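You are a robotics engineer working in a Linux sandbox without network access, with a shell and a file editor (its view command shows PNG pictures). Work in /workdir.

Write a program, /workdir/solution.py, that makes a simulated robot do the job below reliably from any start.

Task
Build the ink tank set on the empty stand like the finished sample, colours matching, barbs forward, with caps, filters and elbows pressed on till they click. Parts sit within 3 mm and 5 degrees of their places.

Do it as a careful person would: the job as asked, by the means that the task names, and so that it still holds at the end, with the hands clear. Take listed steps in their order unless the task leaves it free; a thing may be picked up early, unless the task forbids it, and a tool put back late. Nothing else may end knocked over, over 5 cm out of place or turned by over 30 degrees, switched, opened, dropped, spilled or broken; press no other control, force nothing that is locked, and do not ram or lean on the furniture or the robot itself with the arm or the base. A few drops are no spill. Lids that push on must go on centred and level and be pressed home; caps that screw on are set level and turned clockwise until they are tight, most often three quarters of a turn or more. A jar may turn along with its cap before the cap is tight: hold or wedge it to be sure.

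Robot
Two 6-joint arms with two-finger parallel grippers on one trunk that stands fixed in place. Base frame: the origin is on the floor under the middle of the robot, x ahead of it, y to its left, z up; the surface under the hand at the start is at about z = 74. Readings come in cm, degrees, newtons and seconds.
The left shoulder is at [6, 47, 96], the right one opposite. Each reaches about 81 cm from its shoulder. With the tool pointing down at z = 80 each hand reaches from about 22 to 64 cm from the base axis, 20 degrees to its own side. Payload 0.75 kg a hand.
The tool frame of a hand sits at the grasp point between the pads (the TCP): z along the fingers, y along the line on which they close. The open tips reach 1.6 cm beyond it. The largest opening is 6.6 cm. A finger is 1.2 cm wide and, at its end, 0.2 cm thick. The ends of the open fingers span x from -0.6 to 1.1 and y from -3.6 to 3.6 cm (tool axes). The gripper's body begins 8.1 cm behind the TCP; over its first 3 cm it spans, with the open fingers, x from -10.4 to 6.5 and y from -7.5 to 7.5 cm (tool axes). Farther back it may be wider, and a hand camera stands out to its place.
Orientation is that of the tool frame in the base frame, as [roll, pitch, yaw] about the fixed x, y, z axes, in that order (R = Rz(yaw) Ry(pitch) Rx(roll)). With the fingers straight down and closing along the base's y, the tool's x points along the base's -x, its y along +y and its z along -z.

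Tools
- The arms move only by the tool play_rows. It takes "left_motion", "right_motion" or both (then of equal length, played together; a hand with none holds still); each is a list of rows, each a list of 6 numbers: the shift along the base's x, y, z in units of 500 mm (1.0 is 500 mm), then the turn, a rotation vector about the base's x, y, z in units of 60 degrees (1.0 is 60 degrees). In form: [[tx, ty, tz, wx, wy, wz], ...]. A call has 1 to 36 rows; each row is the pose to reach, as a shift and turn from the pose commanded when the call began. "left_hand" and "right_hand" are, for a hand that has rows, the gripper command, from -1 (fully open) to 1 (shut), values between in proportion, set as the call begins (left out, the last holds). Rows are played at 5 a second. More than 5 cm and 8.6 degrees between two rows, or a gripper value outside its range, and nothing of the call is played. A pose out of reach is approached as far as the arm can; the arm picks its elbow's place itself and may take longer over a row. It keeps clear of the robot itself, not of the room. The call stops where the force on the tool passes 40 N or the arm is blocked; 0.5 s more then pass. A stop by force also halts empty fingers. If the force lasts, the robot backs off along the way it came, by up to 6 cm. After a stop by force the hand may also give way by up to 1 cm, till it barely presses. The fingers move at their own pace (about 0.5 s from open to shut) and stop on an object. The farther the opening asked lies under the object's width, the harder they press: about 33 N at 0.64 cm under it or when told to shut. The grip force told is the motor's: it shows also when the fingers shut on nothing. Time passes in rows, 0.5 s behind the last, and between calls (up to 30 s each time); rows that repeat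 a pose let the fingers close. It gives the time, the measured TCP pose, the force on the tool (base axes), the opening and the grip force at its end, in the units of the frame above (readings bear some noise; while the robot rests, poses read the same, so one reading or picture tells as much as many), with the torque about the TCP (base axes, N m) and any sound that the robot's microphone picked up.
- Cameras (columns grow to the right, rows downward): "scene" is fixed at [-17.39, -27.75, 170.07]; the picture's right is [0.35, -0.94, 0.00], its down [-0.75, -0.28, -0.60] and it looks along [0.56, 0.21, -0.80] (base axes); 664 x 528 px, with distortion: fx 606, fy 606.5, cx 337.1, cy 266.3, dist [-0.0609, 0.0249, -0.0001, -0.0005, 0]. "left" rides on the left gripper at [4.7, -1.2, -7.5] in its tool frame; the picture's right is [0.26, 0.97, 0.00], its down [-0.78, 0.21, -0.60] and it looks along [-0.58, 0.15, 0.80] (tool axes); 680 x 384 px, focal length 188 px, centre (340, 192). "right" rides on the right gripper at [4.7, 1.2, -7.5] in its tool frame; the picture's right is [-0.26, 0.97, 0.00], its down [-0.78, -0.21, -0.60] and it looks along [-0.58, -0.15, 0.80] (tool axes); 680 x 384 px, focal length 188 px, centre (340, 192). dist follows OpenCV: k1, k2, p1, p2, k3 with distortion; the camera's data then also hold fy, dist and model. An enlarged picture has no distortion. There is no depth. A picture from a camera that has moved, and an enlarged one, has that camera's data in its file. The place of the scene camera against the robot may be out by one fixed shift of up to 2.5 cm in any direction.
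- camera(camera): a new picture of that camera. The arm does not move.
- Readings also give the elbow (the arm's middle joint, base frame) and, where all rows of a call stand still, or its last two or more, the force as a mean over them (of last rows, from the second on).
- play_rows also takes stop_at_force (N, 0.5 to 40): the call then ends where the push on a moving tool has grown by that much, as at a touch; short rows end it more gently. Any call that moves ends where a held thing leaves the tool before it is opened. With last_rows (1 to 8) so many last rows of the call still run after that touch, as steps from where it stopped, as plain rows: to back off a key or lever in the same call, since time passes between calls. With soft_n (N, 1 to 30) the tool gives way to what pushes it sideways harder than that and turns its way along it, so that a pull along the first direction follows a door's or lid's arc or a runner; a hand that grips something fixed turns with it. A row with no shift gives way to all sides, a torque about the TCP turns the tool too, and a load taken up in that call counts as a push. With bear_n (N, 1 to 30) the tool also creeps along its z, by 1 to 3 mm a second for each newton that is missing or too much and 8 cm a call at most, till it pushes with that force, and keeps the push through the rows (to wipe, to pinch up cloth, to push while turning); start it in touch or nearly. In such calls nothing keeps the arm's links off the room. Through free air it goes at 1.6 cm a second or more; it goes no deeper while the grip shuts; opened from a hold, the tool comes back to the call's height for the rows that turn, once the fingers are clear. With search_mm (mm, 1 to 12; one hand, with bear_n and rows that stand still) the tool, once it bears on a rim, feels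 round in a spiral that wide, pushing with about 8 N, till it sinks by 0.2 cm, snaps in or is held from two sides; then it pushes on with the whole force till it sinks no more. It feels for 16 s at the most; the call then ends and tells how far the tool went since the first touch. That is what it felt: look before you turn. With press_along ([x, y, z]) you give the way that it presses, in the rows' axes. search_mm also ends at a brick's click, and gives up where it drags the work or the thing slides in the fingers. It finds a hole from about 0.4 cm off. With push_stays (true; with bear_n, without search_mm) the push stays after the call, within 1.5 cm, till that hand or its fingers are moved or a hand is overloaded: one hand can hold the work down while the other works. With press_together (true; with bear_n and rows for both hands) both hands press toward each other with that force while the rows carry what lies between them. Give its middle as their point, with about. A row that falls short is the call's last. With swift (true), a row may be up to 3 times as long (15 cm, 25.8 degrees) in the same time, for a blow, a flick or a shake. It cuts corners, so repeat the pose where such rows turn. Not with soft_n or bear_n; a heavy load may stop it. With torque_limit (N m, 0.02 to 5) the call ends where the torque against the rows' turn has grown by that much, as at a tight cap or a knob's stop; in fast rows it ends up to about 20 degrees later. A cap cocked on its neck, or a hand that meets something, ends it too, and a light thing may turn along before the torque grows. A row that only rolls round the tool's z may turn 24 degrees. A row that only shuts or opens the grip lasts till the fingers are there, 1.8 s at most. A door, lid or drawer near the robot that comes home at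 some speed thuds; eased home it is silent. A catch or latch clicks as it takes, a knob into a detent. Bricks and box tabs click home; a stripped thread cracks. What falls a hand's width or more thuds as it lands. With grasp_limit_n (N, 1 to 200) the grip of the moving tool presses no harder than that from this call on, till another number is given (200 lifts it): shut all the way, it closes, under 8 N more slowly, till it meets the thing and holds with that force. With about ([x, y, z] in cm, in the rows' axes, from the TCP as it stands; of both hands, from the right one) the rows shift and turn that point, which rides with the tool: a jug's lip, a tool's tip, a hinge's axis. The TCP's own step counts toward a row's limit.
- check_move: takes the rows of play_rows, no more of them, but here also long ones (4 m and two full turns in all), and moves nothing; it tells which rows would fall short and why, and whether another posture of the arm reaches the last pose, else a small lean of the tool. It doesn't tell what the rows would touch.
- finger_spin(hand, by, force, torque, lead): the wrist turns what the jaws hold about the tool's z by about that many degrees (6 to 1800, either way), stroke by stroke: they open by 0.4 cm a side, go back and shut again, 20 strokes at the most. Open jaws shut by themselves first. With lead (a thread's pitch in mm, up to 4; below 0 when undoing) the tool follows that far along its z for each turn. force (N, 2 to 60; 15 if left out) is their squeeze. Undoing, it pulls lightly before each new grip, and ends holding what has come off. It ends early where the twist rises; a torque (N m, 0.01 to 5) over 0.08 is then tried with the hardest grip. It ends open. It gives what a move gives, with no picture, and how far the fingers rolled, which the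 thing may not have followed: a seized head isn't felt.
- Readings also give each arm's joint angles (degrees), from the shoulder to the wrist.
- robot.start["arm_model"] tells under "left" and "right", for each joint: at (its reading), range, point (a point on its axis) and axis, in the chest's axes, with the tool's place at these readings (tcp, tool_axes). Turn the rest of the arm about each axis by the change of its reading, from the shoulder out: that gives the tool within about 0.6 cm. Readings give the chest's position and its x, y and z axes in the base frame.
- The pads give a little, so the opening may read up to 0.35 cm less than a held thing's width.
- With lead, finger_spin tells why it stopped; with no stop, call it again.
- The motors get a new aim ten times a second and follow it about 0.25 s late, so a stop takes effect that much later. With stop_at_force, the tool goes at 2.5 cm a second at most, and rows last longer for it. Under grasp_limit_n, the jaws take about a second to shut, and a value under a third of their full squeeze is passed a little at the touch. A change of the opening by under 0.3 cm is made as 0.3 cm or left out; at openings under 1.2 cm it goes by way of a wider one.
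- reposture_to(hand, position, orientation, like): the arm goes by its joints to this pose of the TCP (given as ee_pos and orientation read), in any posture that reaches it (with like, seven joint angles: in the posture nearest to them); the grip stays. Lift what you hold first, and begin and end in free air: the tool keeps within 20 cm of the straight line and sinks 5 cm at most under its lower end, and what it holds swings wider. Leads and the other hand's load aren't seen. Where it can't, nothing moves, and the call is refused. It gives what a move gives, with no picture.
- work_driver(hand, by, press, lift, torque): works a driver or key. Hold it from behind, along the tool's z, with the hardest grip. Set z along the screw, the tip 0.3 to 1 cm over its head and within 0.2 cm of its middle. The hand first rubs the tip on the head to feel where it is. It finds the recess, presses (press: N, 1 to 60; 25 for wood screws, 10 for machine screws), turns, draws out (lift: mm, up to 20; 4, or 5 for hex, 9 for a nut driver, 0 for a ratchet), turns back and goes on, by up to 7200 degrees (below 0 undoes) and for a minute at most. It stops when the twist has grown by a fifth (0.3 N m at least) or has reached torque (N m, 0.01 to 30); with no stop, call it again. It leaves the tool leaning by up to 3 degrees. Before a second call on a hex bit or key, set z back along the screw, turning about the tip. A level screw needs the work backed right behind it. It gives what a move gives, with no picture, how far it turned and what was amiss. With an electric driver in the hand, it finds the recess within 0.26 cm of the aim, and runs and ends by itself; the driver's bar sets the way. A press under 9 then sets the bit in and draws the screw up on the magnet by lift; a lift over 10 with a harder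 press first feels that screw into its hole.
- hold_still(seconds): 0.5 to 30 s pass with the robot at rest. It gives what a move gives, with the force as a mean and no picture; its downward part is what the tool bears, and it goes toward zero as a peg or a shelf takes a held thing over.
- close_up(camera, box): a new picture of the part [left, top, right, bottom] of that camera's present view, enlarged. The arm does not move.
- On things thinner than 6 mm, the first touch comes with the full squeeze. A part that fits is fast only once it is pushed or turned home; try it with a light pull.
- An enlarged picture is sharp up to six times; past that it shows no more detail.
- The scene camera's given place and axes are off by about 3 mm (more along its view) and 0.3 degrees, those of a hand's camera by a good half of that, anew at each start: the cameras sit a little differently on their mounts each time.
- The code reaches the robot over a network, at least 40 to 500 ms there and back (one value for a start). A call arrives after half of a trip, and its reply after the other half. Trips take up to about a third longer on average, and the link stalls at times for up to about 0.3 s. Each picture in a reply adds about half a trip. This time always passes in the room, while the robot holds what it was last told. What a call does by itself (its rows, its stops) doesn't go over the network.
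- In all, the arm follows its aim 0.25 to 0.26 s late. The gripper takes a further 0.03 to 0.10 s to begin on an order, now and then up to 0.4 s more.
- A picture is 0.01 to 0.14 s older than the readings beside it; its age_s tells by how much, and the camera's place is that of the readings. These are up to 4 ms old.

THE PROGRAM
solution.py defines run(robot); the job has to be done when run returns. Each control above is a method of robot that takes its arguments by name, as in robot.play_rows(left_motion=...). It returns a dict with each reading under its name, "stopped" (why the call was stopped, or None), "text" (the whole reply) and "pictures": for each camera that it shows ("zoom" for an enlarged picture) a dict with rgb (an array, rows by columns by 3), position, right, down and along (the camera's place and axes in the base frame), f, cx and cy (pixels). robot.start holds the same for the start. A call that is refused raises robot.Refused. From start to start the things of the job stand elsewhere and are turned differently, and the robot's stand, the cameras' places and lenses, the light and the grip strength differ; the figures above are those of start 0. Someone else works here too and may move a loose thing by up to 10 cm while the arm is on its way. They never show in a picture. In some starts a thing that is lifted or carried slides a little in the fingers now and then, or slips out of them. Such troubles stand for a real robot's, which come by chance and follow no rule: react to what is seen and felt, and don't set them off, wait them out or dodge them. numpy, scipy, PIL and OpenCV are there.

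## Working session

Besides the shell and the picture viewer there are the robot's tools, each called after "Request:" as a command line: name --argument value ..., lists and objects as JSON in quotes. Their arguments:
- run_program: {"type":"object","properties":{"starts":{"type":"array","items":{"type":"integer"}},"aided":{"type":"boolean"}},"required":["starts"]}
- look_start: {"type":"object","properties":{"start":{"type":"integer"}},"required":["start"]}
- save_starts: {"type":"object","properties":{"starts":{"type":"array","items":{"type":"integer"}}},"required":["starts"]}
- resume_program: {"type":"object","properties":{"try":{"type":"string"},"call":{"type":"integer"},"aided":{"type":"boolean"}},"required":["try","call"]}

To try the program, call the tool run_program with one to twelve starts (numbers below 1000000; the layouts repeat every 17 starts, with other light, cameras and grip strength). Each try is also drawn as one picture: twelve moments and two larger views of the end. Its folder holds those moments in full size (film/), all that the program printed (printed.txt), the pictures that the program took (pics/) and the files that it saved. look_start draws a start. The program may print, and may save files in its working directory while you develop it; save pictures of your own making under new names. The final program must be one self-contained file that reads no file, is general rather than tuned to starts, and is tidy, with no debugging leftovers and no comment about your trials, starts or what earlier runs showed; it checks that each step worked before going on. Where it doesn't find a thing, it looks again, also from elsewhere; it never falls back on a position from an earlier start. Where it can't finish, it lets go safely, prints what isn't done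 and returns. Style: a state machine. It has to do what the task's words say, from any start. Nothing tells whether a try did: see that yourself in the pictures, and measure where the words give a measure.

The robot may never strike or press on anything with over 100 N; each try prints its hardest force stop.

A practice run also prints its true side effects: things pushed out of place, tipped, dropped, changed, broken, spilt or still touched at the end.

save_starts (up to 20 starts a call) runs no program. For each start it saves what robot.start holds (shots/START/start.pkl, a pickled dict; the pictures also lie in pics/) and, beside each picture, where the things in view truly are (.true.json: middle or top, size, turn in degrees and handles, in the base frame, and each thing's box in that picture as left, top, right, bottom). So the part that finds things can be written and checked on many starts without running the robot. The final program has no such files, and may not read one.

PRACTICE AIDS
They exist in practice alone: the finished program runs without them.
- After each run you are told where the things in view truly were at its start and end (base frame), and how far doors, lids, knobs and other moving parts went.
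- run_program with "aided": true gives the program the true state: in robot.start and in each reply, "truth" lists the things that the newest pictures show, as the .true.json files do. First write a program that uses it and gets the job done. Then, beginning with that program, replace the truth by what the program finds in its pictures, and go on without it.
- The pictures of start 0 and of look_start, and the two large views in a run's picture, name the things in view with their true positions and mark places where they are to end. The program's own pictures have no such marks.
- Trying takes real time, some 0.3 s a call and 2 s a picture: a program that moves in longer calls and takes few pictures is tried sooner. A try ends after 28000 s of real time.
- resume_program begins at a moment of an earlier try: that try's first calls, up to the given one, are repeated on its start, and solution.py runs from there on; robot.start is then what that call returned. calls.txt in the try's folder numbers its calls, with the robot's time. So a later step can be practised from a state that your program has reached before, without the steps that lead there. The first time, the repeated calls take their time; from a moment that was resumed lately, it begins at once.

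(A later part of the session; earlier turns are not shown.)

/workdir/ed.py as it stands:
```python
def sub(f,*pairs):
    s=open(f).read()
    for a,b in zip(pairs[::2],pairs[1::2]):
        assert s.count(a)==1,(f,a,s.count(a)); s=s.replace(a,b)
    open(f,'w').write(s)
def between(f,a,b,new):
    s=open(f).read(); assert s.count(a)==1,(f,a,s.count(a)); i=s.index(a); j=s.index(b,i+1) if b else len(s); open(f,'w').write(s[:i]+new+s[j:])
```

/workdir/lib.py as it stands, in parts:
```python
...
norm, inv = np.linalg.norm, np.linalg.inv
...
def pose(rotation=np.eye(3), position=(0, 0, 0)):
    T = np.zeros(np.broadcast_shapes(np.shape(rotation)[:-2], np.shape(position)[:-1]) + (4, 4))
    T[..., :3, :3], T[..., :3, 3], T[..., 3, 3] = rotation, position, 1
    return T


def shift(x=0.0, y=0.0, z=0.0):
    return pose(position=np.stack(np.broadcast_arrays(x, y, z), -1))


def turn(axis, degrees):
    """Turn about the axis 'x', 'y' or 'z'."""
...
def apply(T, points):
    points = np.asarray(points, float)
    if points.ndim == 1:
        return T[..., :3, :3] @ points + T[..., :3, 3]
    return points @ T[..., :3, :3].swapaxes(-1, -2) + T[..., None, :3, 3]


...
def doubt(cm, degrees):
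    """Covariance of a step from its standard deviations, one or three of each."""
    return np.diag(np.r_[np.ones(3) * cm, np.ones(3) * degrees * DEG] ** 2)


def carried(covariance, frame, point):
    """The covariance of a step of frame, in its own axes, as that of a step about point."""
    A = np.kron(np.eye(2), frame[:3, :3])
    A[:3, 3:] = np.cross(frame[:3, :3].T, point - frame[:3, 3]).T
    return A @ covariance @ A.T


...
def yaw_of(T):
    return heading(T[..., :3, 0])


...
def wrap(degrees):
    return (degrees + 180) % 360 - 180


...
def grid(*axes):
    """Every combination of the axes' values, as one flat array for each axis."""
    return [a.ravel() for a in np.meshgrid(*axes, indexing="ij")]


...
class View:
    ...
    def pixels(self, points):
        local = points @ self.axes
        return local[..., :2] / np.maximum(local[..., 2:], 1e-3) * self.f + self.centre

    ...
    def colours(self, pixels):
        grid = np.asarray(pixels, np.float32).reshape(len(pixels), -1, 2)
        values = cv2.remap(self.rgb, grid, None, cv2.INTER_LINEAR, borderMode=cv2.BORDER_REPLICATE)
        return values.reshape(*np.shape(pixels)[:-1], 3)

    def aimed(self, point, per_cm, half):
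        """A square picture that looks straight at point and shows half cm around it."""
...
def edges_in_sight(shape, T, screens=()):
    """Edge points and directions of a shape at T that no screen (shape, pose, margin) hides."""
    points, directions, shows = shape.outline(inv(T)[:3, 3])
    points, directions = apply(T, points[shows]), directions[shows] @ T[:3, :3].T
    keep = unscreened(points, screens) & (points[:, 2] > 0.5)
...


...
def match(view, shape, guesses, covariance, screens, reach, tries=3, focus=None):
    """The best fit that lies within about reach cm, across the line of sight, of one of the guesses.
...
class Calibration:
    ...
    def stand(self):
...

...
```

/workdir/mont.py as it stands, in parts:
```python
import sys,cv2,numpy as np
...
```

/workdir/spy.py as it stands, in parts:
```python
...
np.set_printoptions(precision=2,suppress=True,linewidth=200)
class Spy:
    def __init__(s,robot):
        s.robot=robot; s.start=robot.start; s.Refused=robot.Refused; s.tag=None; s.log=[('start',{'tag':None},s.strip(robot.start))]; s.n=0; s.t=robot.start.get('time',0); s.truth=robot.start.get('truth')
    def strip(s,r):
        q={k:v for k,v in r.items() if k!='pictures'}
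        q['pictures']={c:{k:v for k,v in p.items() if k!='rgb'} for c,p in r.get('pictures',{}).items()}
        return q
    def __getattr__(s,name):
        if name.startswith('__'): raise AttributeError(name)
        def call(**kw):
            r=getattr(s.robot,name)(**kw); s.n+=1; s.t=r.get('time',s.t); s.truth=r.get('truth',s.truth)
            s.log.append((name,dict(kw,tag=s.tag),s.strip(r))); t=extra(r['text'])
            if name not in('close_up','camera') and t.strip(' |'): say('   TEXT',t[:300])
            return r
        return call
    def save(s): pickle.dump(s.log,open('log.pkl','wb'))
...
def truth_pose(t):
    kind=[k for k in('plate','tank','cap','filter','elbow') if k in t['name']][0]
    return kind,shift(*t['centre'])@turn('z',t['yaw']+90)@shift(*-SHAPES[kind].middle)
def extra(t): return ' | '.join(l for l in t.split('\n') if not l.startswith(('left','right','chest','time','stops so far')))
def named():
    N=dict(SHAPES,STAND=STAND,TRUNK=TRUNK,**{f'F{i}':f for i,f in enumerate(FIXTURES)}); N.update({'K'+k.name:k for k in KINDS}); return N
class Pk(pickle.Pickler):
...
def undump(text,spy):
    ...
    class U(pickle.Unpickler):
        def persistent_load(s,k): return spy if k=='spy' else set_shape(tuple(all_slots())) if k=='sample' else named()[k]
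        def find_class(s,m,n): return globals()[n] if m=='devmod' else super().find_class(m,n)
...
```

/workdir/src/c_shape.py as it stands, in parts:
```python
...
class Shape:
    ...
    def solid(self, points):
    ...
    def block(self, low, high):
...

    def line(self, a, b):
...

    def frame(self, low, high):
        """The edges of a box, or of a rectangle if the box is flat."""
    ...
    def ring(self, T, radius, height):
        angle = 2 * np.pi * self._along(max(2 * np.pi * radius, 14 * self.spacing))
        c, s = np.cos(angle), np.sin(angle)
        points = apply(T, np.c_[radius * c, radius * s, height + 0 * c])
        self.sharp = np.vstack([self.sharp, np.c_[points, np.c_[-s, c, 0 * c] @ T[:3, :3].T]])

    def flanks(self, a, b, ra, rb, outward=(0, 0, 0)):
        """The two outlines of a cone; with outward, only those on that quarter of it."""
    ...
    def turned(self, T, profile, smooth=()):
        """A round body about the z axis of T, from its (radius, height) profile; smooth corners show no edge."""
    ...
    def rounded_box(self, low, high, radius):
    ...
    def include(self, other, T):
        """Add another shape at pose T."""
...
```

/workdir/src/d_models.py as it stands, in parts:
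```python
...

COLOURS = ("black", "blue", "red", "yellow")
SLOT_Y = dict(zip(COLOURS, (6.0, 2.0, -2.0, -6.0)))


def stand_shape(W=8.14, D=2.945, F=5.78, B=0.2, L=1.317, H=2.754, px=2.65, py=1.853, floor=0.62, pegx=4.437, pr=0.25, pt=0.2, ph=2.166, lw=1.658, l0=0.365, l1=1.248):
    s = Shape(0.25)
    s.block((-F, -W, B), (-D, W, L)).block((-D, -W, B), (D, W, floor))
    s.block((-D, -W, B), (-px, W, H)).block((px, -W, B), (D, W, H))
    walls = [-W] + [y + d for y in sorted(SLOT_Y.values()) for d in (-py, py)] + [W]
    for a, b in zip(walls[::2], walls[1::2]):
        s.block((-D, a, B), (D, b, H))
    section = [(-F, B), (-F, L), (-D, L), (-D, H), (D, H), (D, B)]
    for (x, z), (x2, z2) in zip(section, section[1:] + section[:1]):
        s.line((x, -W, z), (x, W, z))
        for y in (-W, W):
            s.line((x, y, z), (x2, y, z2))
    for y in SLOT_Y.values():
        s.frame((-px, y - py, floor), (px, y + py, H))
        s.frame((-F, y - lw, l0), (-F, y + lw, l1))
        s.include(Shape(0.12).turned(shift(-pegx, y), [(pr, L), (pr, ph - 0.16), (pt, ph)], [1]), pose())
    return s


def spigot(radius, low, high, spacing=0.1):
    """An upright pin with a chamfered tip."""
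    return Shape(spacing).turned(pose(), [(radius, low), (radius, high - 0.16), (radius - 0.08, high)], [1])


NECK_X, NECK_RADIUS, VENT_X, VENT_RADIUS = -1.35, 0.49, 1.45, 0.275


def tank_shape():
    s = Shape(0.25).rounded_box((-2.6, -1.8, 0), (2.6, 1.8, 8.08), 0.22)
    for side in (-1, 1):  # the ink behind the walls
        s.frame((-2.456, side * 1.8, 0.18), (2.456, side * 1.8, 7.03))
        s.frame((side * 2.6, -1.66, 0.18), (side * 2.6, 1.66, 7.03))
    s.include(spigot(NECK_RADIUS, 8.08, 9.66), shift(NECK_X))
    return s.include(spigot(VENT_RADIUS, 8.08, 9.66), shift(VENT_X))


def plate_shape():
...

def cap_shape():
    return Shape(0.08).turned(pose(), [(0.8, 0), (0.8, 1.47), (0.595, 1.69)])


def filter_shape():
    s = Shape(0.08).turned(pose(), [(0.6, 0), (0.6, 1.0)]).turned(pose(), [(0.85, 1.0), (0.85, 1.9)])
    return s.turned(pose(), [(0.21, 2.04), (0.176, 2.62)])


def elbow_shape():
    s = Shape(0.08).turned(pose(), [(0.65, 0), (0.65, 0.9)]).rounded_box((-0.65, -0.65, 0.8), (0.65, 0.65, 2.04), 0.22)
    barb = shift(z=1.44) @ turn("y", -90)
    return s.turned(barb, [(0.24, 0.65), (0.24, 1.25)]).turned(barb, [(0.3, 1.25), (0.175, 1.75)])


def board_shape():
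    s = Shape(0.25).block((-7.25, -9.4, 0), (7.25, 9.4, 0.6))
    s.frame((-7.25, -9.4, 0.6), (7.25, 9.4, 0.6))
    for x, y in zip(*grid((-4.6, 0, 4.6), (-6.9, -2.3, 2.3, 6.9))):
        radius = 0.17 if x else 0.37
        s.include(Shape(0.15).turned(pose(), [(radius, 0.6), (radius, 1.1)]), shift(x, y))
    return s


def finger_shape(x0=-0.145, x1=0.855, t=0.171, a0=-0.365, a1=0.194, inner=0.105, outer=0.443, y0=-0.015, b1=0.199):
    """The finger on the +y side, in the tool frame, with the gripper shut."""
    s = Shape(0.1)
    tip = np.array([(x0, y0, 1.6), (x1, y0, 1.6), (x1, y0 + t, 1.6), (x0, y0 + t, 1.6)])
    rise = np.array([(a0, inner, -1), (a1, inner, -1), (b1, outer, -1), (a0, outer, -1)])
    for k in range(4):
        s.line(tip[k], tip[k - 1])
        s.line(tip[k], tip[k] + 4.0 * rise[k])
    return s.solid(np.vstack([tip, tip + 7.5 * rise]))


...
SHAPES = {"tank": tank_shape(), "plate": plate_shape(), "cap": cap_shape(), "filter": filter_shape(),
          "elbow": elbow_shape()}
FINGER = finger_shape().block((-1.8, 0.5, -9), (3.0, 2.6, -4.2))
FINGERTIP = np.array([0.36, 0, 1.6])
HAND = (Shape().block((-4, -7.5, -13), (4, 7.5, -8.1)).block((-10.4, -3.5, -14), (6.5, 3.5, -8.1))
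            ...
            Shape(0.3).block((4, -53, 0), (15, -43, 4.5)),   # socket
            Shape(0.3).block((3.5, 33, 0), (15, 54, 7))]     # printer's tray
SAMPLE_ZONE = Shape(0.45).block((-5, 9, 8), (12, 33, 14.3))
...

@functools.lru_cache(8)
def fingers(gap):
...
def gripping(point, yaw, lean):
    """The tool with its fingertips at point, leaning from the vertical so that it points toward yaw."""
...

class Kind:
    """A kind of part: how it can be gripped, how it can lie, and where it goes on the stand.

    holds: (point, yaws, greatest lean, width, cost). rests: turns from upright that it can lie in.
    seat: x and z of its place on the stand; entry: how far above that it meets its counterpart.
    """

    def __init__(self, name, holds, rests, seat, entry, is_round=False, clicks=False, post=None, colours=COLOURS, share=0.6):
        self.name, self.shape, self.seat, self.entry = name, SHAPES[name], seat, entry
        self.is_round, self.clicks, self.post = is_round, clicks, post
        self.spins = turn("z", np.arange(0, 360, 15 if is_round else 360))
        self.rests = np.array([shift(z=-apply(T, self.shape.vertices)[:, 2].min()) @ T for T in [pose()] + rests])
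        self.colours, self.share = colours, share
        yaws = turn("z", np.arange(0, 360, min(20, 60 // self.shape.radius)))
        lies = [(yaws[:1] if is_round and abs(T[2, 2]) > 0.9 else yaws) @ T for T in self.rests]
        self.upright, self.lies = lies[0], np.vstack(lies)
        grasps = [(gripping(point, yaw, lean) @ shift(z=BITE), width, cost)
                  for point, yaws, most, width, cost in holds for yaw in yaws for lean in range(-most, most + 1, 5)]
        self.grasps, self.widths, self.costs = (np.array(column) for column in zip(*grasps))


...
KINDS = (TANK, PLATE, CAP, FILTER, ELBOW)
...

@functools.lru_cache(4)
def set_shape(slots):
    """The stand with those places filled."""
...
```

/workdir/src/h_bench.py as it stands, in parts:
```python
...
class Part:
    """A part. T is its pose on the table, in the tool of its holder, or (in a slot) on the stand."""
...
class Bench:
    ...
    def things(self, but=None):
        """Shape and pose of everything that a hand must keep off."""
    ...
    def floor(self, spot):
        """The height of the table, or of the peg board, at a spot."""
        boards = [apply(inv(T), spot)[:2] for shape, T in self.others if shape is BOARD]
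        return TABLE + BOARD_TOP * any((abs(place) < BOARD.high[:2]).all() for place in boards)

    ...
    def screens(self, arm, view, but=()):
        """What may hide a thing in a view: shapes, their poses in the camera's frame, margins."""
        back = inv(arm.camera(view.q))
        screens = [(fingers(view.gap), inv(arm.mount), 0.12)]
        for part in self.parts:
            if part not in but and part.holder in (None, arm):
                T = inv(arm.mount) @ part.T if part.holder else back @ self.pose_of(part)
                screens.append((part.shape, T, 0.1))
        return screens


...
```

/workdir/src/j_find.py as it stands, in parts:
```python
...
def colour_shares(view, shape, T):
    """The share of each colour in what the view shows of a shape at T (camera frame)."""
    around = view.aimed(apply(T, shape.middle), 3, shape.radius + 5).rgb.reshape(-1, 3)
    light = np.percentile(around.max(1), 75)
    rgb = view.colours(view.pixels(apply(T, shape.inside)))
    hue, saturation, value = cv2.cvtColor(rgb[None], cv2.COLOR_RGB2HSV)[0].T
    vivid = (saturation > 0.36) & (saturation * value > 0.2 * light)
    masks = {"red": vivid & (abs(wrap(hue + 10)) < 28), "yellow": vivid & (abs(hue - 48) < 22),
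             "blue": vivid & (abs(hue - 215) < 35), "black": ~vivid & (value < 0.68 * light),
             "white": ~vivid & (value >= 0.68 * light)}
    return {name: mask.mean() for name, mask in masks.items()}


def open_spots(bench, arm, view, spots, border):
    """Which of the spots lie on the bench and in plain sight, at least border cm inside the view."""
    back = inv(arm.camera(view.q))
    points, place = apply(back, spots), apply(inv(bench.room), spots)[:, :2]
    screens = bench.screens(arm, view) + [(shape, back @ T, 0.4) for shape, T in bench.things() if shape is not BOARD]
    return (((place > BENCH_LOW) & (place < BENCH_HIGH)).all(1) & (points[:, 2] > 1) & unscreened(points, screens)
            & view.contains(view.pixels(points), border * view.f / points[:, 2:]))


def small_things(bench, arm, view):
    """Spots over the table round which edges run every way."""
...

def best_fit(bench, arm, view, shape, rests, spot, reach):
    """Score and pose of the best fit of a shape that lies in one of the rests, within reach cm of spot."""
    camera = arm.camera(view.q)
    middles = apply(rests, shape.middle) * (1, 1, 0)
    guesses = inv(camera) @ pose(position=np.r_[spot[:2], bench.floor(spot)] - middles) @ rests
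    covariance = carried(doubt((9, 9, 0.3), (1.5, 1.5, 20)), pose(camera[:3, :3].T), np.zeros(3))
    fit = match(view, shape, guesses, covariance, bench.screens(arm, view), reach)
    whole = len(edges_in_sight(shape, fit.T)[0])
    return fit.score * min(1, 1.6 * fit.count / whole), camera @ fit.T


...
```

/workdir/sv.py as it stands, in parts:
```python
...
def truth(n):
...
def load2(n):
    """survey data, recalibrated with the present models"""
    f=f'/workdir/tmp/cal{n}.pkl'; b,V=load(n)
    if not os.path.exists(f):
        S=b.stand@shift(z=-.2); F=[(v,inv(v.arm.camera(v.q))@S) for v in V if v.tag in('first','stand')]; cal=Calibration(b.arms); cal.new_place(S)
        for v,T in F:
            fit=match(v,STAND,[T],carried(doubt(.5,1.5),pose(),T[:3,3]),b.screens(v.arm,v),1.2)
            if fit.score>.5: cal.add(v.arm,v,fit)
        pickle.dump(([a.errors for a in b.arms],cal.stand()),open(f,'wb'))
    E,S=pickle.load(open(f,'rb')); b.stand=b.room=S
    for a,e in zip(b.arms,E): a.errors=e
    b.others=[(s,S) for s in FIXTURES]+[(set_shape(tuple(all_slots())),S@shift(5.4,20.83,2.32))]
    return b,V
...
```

```bash
cd /workdir && python3 - <<'E'
from ed import *
f='src/d_models.py'
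between(f,'COLOURS = (','def spigot(','''COLOURS = ("black", "blue", "red", "yellow")
POCKETS_Y = (-2.0, 2.0, -6.0, 6.0)  # from the middle outward, as they are filled
PEG_X, NECK_X, VENT_X = -4.43, -1.35, 1.45
PEG_RADIUS, NECK_RADIUS, VENT_RADIUS = 0.26, 0.49, 0.275
BOARD_TOP = 0.6


''')
between(f,'NECK_X, NECK_RADIUS, VENT_X','def tank_shape(','''def stand_shape():
    front, back, side, foot, floor, ledge, top = -5.78, 2.945, 8.14, 0.2, 0.62, 1.317, 2.754
    pocket_x, pocket_y = 2.65, 1.853
    s = Shape(0.25).block((front, -side, foot), (-back, side, ledge)).block((-back, -side, foot), (back, side, floor))
    s.block((-back, -side, foot), (-pocket_x, side, top)).block((pocket_x, -side, foot), (back, side, top))
    walls = sorted([-side, side] + [y + d for y in POCKETS_Y for d in (-pocket_y, pocket_y)])
    for a, b in zip(walls[::2], walls[1::2]):
        s.block((-back, a, foot), (back, b, top))
    section = [(front, foot), (front, ledge), (-back, ledge), (-back, top), (back, top), (back, foot)]
    for (x, z), (x2, z2) in zip(section, section[1:] + section[:1]):
        s.line((x, -side, z), (x, side, z))
        for y in (-side, side):
            s.line((x, y, z), (x2, y, z2))
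    for y in POCKETS_Y:
        s.frame((-pocket_x, y - pocket_y, floor), (pocket_x, y + pocket_y, top))
        s.frame((front, y - 1.658, 0.365), (front, y + 1.658, 1.248))  # the label
        s.include(PEG, shift(PEG_X, y))
    return s


''')
sub(f,'''    for y in SLOT_Y.values():
        s.ring''','''    for y in POCKETS_Y:
        s.ring''')
between(f,'def cap_shape(','def finger_shape(','''def cap_shape():
    return Shape(0.08).turned(pose(), [(0.8, 0), (0.8, 1.47), (0.595, 1.69)]).ring(pose(), NECK_RADIUS + 0.03, 0)


def filter_shape():
    s = Shape(0.08).turned(pose(), [(0.6, 0), (0.6, 1.0)]).turned(pose(), [(0.85, 1.0), (0.85, 1.9)])
    return s.turned(pose(), [(0.21, 2.04), (0.176, 2.62)]).ring(pose(), VENT_RADIUS + 0.03, 0)


def elbow_shape():
    s = Shape(0.08).turned(pose(), [(0.65, 0), (0.65, 0.9)]).ring(pose(), PEG_RADIUS + 0.03, 0)
    s.rounded_box((-0.65, -0.65, 0.8), (0.65, 0.65, 2.04), 0.22)
    barb = shift(z=1.44) @ turn("y", -90)
    return s.turned(barb, [(0.24, 0.65), (0.24, 1.25)]).turned(barb, [(0.3, 1.25), (0.175, 1.75)])


def board_shape():
    s = Shape(0.25).block((-7.25, -9.4, 0), (7.25, 9.4, BOARD_TOP))
    s.frame((-7.25, -9.4, BOARD_TOP), (7.25, 9.4, BOARD_TOP))
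    for x, y in zip(*grid((-4.6, 0, 4.6), (-6.9, -2.3, 2.3, 6.9))):
        radius = 0.17 if x else 0.37
        s.include(Shape(0.15).turned(pose(), [(radius, BOARD_TOP), (radius, 1.1)]), shift(x, y))
    return s


''')
between(f,'def finger_shape(','FINGERTIP =','''def finger_shape():
    """The finger on the +y side, in the tool frame, with the gripper shut."""
    s = Shape(0.1)
    tip = np.array([(-0.145, -0.015, 1.6), (0.855, -0.015, 1.6), (0.855, 0.156, 1.6), (-0.145, 0.156, 1.6)])
    rise = np.array([(-0.365, 0.105, -1), (0.194, 0.105, -1), (0.199, 0.443, -1), (-0.365, 0.443, -1)])
    for k in range(4):
        s.line(tip[k], tip[k - 1])
        s.line(tip[k], tip[k] + 4.0 * rise[k])
    return s.solid(np.vstack([tip, tip + 7.5 * rise])).block((-1.8, 0.5, -9), (3.0, 2.6, -4.2))


TABLE = 74.0
PEG = spigot(PEG_RADIUS, 1.317, 2.166, 0.12)
STAND, FINGER = stand_shape(), finger_shape()
''')
between(f,'            Shape(0.3).block((3.5, 33, 0)','@functools.lru_cache(8)','''            Shape(0.3).block((3.5, 33, 0), (15, 54, 7)),     # printer's tray
            Shape(0.25).block((-1.3, 12, 0), (9, 29.7, 5.8)).block((2.5, 12.6, 0), (8.4, 29, 14.4))]  # sample
TANK_ZONE = Shape(0.45).block((-26, -12, 9), (8, 50, 9.6))


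''')
between(f,'class Kind:','@functools.lru_cache(4)','''# point, the hand's yaws and its greatest lean, the width between the fingers, and how unwelcome the hold is
Hold = collections.namedtuple("Hold", "point yaws lean width cost")
BITE = 0.25  # how far the fingertips go beyond a hold's point


class Kind:
    """A kind of part: how it looks, how it can lie and be gripped, and where it goes on the stand.

    tumbles: the turns from upright that it can lie in. tint: how much of it has its colour, at least.
    seat: x and z of its place on the stand. entry: how far above that it meets its counterpart.
    post: the radius of the pin on a tank that it goes on.
    """

    def __init__(self, name, shape, holds=(), tumbles=(), colours=COLOURS, tint=0.6, is_round=False,
                 seat=None, entry=None, clicks=False, post=None):
        self.name, self.shape, self.colours, self.tint, self.is_round = name, shape, colours, tint, is_round
        self.seat, self.entry, self.clicks = seat, entry, clicks
        self.post = post and spigot(post, -0.75, entry, 0.05).block((-1, -1, -0.8), (1, 1, 0))
        self.spins = turn("z", np.arange(0, 360, 15 if is_round else 360))
        self.rests = np.array([shift(z=-apply(T, shape.vertices)[:, 2].min()) @ T for T in (pose(), *tumbles)])
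        yaws = turn("z", np.arange(0, 360, min(20, 60 // shape.radius)))
        self.lies = [(yaws[:1] if is_round and abs(T[2, 2]) > 0.9 else yaws) @ T for T in self.rests]
        ways = [(hold, yaw, lean) for hold in holds for yaw in hold.yaws for lean in range(-hold.lean, hold.lean + 1, 5)]
        self.grasps = np.array([gripping(hold.point, yaw, lean) @ shift(z=BITE) for hold, yaw, lean in ways])
        self.widths, self.costs = np.reshape([(hold.width, hold.cost) for hold, _, _ in ways], (-1, 2)).T


ON_SIDE, ON_BACK, ON_FACE, ON_HEAD = turn("x", (90, -90)), *turn("y", (90, -90, 180))
TANK = Kind("tank", tank_shape(), tumbles=(*ON_SIDE, ON_BACK, ON_FACE), tint=0.03, seat=(0, 0.62), entry=2.13,
            holds=[Hold((0, 0, 7.0), (-90, 90), 170, 5.2, 0.0), Hold((0, 0, 7.0), (0, 180), 170, 3.6, 0.0),
                   Hold((NECK_X, 0, 8.9), range(0, 360, 15), 50, 0.97, 1.5)])
PLATE = Kind("plate", plate_shape(), colours=("black",), seat=(0, 8.7), entry=1.58,
             holds=[Hold((0, 0, 1.5), (-90, 90), 60, 2.24, 0.5), Hold((0, 0, 1.5), (0, 180), 60, 2.24, 0.5)])
CAP = Kind("cap", cap_shape(), tumbles=(ON_BACK, ON_HEAD), is_round=True, seat=(NECK_X, 9.45), entry=0.83,
           clicks=True, post=NECK_RADIUS, holds=[Hold((0, 0, 0.9), (0,), 180, 1.6, 0.0)])
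FILTER = Kind("filter", filter_shape(), tumbles=(ON_BACK,), colours=("white",), is_round=True, seat=(VENT_X, 9.45),
              entry=0.83, clicks=True, post=VENT_RADIUS, holds=[Hold((0, 0, 1.5), (0,), 170, 1.7, 0.0)])
ELBOW = Kind("elbow", elbow_shape(), tumbles=(*ON_SIDE, ON_BACK, ON_HEAD), seat=(PEG_X, 1.37), entry=0.8, clicks=True,
             holds=[Hold((0, 0, 1.4), (0, 180), 180, 1.3, 0.0), Hold((0, 0, 0.6), (-90, 90), 170, 1.3, 2.5)])
BOARD = Kind("peg board", board_shape(), colours=("grey",), tint=0)


class Slot:
    """A place in the set. T is its pose on the stand."""

    def __init__(self, kind, colour, y):
        self.kind, self.colour, self.T = kind, colour, shift(kind.seat[0], y, kind.seat[1])

    def __str__(self):
        return f"{self.colour} {self.kind.name}"

    def takes(self, part):
        return (part.kind, part.colour) == (self.kind, self.colour)


def all_slots(colours):
    """The places of the set whose pockets have these colours, in the order of building."""
    def row(kind):
        return [Slot(kind, name if name in kind.colours else kind.colours[0], y) for name, y in zip(colours, POCKETS_Y)]

    return row(TANK) + [Slot(PLATE, "black", 0)] + row(CAP) + row(FILTER) + row(ELBOW)


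''')
sub(f,'Hold((0, 0, 1.5), (-90, 90), 60, 2.24, 0.5), Hold((0, 0, 1.5), (0, 180), 60, 2.24, 0.5)','Hold((0, 0, 1.5), (-90, 90), 60, 0.78, 0.0), Hold((0, 0, 1.65), (0, 180), 60, 2.24, 0.5)')
sub('src/c_shape.py','''np.c_[-s, c, 0 * c] @ T[:3, :3].T]])
''','''np.c_[-s, c, 0 * c] @ T[:3, :3].T]])
        return self
''')
sub('spy.py',"SHAPES[kind].middle","KINDS[kind].shape.middle","N=dict(SHAPES,","N=dict({k:v.shape for k,v in KINDS.items()},ZONE=TANK_ZONE,","for k in KINDS}","for k in KINDS.values()}","class Spy:","KINDS={k.name:k for k in(TANK,PLATE,CAP,FILTER,ELBOW,BOARD)}\nclass Spy:","set_shape(tuple(all_slots())) if k=='sample'","FIXTURES[-1] if k=='sample'")
sub('sv.py',"+[(set_shape(tuple(all_slots())),S@shift(5.4,20.83,2.32))]","")
sub('src/h_bench.py','for shape, T in self.others if shape is BOARD]','for shape, T in self.things() if shape is BOARD.shape]','BOARD.high','BOARD.shape.high','if part not in but and part.holder in (None, arm):','if part not in but and part.holder in (None, arm) and part.kind is not BOARD:')
f='src/j_find.py'
sub(f,'if shape is not BOARD]','if shape is not BOARD.shape]')
between(f,'def best_fit(',None,'''def best_fit(bench, arm, view, shape, lies, spot, reach):
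    """Score and pose of the best fit of a shape that lies in one of those ways, within reach cm of spot."""
    camera = arm.camera(view.q)
    middles = apply(lies, shape.middle)
    sight = spot - camera[:3, 3]
    middle = spot + sight * (bench.floor(spot) + middles[0, 2] - spot[2]) / sight[2]
    guesses = inv(camera) @ pose(position=middle - middles) @ lies
    covariance = carried(doubt((9, 9, 0.3), (1.5, 1.5, 20)), pose(camera[:3, :3].T), np.zeros(3))
    fit = match(view, shape, guesses, covariance, bench.screens(arm, view), reach)
    whole = len(edges_in_sight(shape, fit.T)[0])
    return fit.score * min(1, 1.6 * fit.count / (whole + 1)), camera @ fit.T


def identify(bench, arm, view, kinds, spot, reach):
    """The part of one of the kinds that best explains what the view shows near spot."""
    parts = []
    for kind in kinds:
        for k, lies in enumerate(kind.lies):
            score, T = best_fit(bench, arm, view, kind.shape, lies, spot, reach)
            shares = colour_shares(view, kind.shape, inv(arm.camera(view.q)) @ T)
            colour = max(kind.colours, key=lambda name: shares[name] * (0.1 if name == "black" else 1))
            tinted = min(1, (shares[colour] + 0.05) / (kind.tint + 0.05))
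            parts.append(Part(kind, colour, T, score * tinted * (0.93 if k else 1)))
            parts[-1].raw = score  #D
    identify.all = sorted(parts, key=lambda part: -part.score)  #D
    return max(parts, key=lambda part: part.score)


''')
sub(f,'''    return {name: mask.mean() for name, mask in masks.items()}''','''    return collections.Counter({name: mask.mean() for name, mask in masks.items()})''')
E
./mklib.sh; cat > t20.py <<'E'
from sv import *
for n in map(int,sys.argv[1:]):
    b,V=load2(n); T=truth(n); S=[v for v in V if v.tag=='stand']; V=[v for v in V if v.tag=='survey']; t0=time.time(); out=[]; fp=0
    votes=np.array([[[colour_shares(v,PEG,inv(v.arm.camera(v.q))@b.stand@shift(PEG_X,y))[c] for c in COLOURS] for y in POCKETS_Y] for v in S]).mean(0)
    for i,v in enumerate(V[3:0:-1]+V[4:]):
        tried=[]
        for s in small_things(b,v.arm,v):
            kinds=[k for k,m in((TANK,4),(PLATE,1),(BOARD,1)) if sum(p.kind is k for p in b.parts)<m and (k is not BOARD or i>4)]
            if not kinds or not open_spots(b,v.arm,v,s[None],1)[0] or any(norm(s-t)<4 for t in tried): continue
            p=identify(b,v.arm,v,kinds,s,6); c=apply(p.T,p.shape.middle); t=min(T,key=lambda t:norm(t['centre']-c)); d=norm(t['centre']-c)
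            ok=d<1.5 and p.kind.name in t['name'] or p.kind is BOARD and p.score>.5
            if ok and p.score>.5: b.parts.append(p)
            else: tried.append(s)
            if ok: out.append(f"{p.colour[:3]}{p.kind.name[0]} {p.score:.2f}"+('' if p.kind is BOARD or (t['name'][:3]==p.colour[:3] or p.kind is PLATE) and abs(wrap(yaw_of(p.T)-t['yaw']-90))<6 else f" !{t['name'][:3]} y{wrap(yaw_of(p.T)-t['yaw']-90):.0f}"))
            else: fp=max(fp,p.score)
    print(n,votes.argmax(1),votes.max(1).round(1),*out,f'| fp {fp:.2f} t{time.time()-t0:.0f}',flush=True)
E
export OMP_NUM_THREADS=1; (python3 t20.py 0 1 2 3 4 5 6 7 8 > tmp/a.txt 2>&1 & python3 t20.py 9 10 11 12 13 14 15 16 > tmp/b.txt 2>&1; wait); cat tmp/a.txt tmp/b.txt
```

```text
0 [2 1 3 0] [0.9 0.9 1.  1. ] yelt 0.86 blat 0.88 blat 0.23 blat 0.41 !bla y-18 blut 0.77 redt 0.81 blap 0.96 grep 0.61 | fp 0.62 t24
1 [2 1 3 0] [0.9 0.9 1.  1. ] redt 0.84 blat 0.78 !blu y0 blat 0.57 !blu y-179 redt 0.69 !red y-180 blap 0.79 grep 0.56 | fp 0.50 t14
2 [2 1 3 0] [1. 1. 1. 1.] blut 0.69 !blu y-176 blat 0.93 blut 0.92 blap 0.88 redt 0.86 grep 0.52 | fp 0.90 t23
3 [2 1 3 0] [0.9 0.9 1.  1. ] yelt 0.90 redt 0.65 blut 0.81 blat 0.83 blap 0.83 grep 0.60 | fp 0.60 t12
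4 [2 1 3 0] [0.9 0.9 1.  1. ] redt 0.91 blat 0.95 blat 0.90 blat 0.88 blap 0.93 grep 0.54 | fp 0.60 t13
5 [2 1 3 0] [0.9 0.9 1.  1. ] blat 0.91 redt 0.62 yelt 0.63 blut 0.93 blap 0.58 !tan y178 grep 0.52 | fp 0.48 t15
6 [2 1 3 0] [0.9 0.9 1.  1. ] blut 0.90 yelt 0.83 blat 0.34 !bla y-26 blat 0.68 redt 0.93 blap 0.68 grep 0.61 | fp 0.63 t17
7 [2 1 3 0] [1.  0.8 1.  1. ] yelt 0.83 redt 0.80 blut 0.91 blat 0.87 blap 0.88 grep 0.59 | fp 0.41 t10
8 [2 1 3 0] [0.9 0.9 1.  1. ] blat 0.77 !bla y-179 redt 0.91 !red y179 yelt 0.44 !yel y178 yelt 0.83 blap 0.95 grep 0.62 | fp 0.86 t56
9 [2 1 3 0] [0.9 0.9 1.  1. ] yelt 0.46 blat 0.87 yelt 0.90 blut 0.94 redt 0.93 blap 0.68 grep 0.61 | fp 0.59 t17
10 [2 1 3 0] [0.9 0.9 1.  1. ] yelt 0.68 redt 0.82 redt 0.60 !red y-180 blat 0.93 blap 0.88 grep 0.53 | fp 0.37 t9
11 [2 1 3 0] [0.9 0.9 1.  1. ] redt 0.98 blut 0.58 yelt 0.77 blat 0.44 !bla y-178 blut 0.44 blut 0.58 !blu y-177 blap 0.85 grep 0.60 | fp 0.56 t16
12 [2 1 3 0] [0.9 1.  0.9 1. ] blut 0.91 redt 0.65 !red y-180 blat 0.73 blat 0.81 !red y0 blap 0.44 blap 0.96 grep 0.61 | fp 0.61 t14
13 [2 1 3 0] [0.9 0.9 1.  1. ] blat 0.85 redt 0.94 blat 0.48 !bla y-176 yelt 0.83 yelt 0.44 !yel y-13 blap 0.63 !tan y179 blut 0.74 grep 0.59 | fp 0.68 t21
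14 [2 1 3 0] [0.9 1.  0.9 1. ] blut 0.97 blat 0.98 redt 0.93 yelt 0.88 blap 0.81 grep 0.61 | fp 0.63 t18
15 [2 1 3 0] [0.9 0.9 1.  1. ] blat 0.84 blut 0.52 redt 0.93 yelt 0.37 !yel y180 yelt 0.82 blap 0.47 blap 0.47 blap 0.94 grep 0.60 | fp 0.77 t17
16 [2 1 3 0] [1.  0.9 1.  1. ] blut 0.90 redt 0.60 blat 0.92 yelt 0.86 blap 0.89 grep 0.59 | fp 0.71 t13
```

```bash
cd /workdir && cat > t21.py <<'E'
from sv import *
R=collections.defaultdict(list); NECK=Shape().include(spigot(NECK_RADIUS,8.08,9.66),shift(NECK_X))
for n in range(17):
    b,V=load2(n); T=truth(n); V=[v for v in V if v.tag in('survey','stand','first')]
    b.parts=[Part(KINDS[truth_pose(t)[0]],t['name'].split()[0],truth_pose(t)[1]) for t in T if t['tilt']<5]
    for v in V:
        for p in list(b.parts):
            sw=NECK if p.kind is TANK else p.shape
            b.parts.remove(p); ok=open_spots(b,v.arm,v,apply(p.T,sw.middle)[None],1.5)[0]
            if ok:
                f=match(v,p.shape,[inv(v.arm.camera(v.q))@p.T],doubt(.5,1),b.screens(v.arm,v),1.1)
                if f.score>.6:
                    rgb=v.colours(v.pixels(apply(f.T,sw.inside))); h,s,val=cv2.cvtColor(rgb[None],cv2.COLOR_RGB2HSV)[0].T
                    L=[np.percentile(v.aimed(apply(f.T,sw.middle),3,r).rgb.max(2),q) for r,q in((4,75),(9,80))]
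                    R[p.colour,p.kind.name].append((wrap(np.median(wrap(h-np.median(h))+np.median(h))),np.median(s),np.median(val)/L[0],np.median(val)/L[1],f.score))
            b.parts.append(p)
for k in sorted(R): print(k,len(R[k]),*[f'{a:.2f}..{c:.2f}..{d:.2f} |' for a,c,d in np.percentile(R[k],[0,50,100],axis=0).T])
E
python3 t21.py
```

```text
('black', 'cap') 42 -146.12..25.51..60.00 | 0.05..0.16..0.39 | 0.11..0.17..0.45 | 0.11..0.17..0.42 | 0.81..0.89..0.94 |
('black', 'elbow') 33 -150.04..27.76..113.29 | 0.04..0.13..0.36 | 0.08..0.17..0.32 | 0.07..0.17..0.32 | 0.68..0.80..0.91 |
('black', 'tank') 25 -130.42..22.28..84.00 | 0.05..0.11..0.29 | 0.06..0.17..0.31 | 0.06..0.17..0.23 | 0.75..0.87..0.95 |
('blue', 'cap') 43 -150.03..-146.41..-141.59 | 0.51..0.77..0.91 | 0.44..0.75..1.17 | 0.39..0.73..0.89 | 0.76..0.88..0.96 |
('blue', 'elbow') 46 -150.87..-145.63..-139.89 | 0.49..0.74..0.93 | 0.54..0.75..1.22 | 0.42..0.72..1.09 | 0.64..0.81..0.90 |
('blue', 'tank') 36 -151.49..-146.64..-142.49 | 0.55..0.79..0.96 | 0.33..0.79..0.94 | 0.36..0.72..0.88 | 0.77..0.86..0.95 |
('red', 'cap') 60 -15.16..-8.39..-5.45 | 0.60..0.74..0.90 | 0.41..0.83..1.25 | 0.41..0.79..1.31 | 0.81..0.88..0.95 |
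('red', 'elbow') 55 -16.09..-8.46..-2.75 | 0.38..0.75..0.91 | 0.43..0.76..1.33 | 0.31..0.72..1.22 | 0.68..0.83..0.92 |
('red', 'tank') 40 -14.87..-10.64..-5.86 | 0.60..0.78..0.91 | 0.37..0.79..0.95 | 0.36..0.75..0.92 | 0.72..0.88..0.97 |
('tank', 'plate') 84 -180.00..13.47..176.20 | 0.02..0.05..0.22 | 0.33..0.50..0.93 | 0.25..0.36..0.72 | 0.80..0.92..0.98 |
('white', 'filter') 220 -180.00..36.26..154.57 | 0.01..0.13..0.26 | 0.49..0.89..1.86 | 0.49..0.85..1.18 | 0.60..0.78..0.91 |
('yellow', 'cap') 64 39.98..44.98..49.68 | 0.62..0.86..0.98 | 0.54..0.95..1.18 | 0.54..0.91..1.32 | 0.78..0.90..0.95 |
('yellow', 'elbow') 10 41.13..43.82..46.57 | 0.55..0.82..0.87 | 0.61..0.95..1.10 | 0.60..0.90..1.05 | 0.68..0.83..0.87 |
('yellow', 'tank') 34 41.59..45.32..51.94 | 0.71..0.88..1.00 | 0.40..0.92..1.10 | 0.42..0.85..1.06 | 0.78..0.85..0.95 |
```

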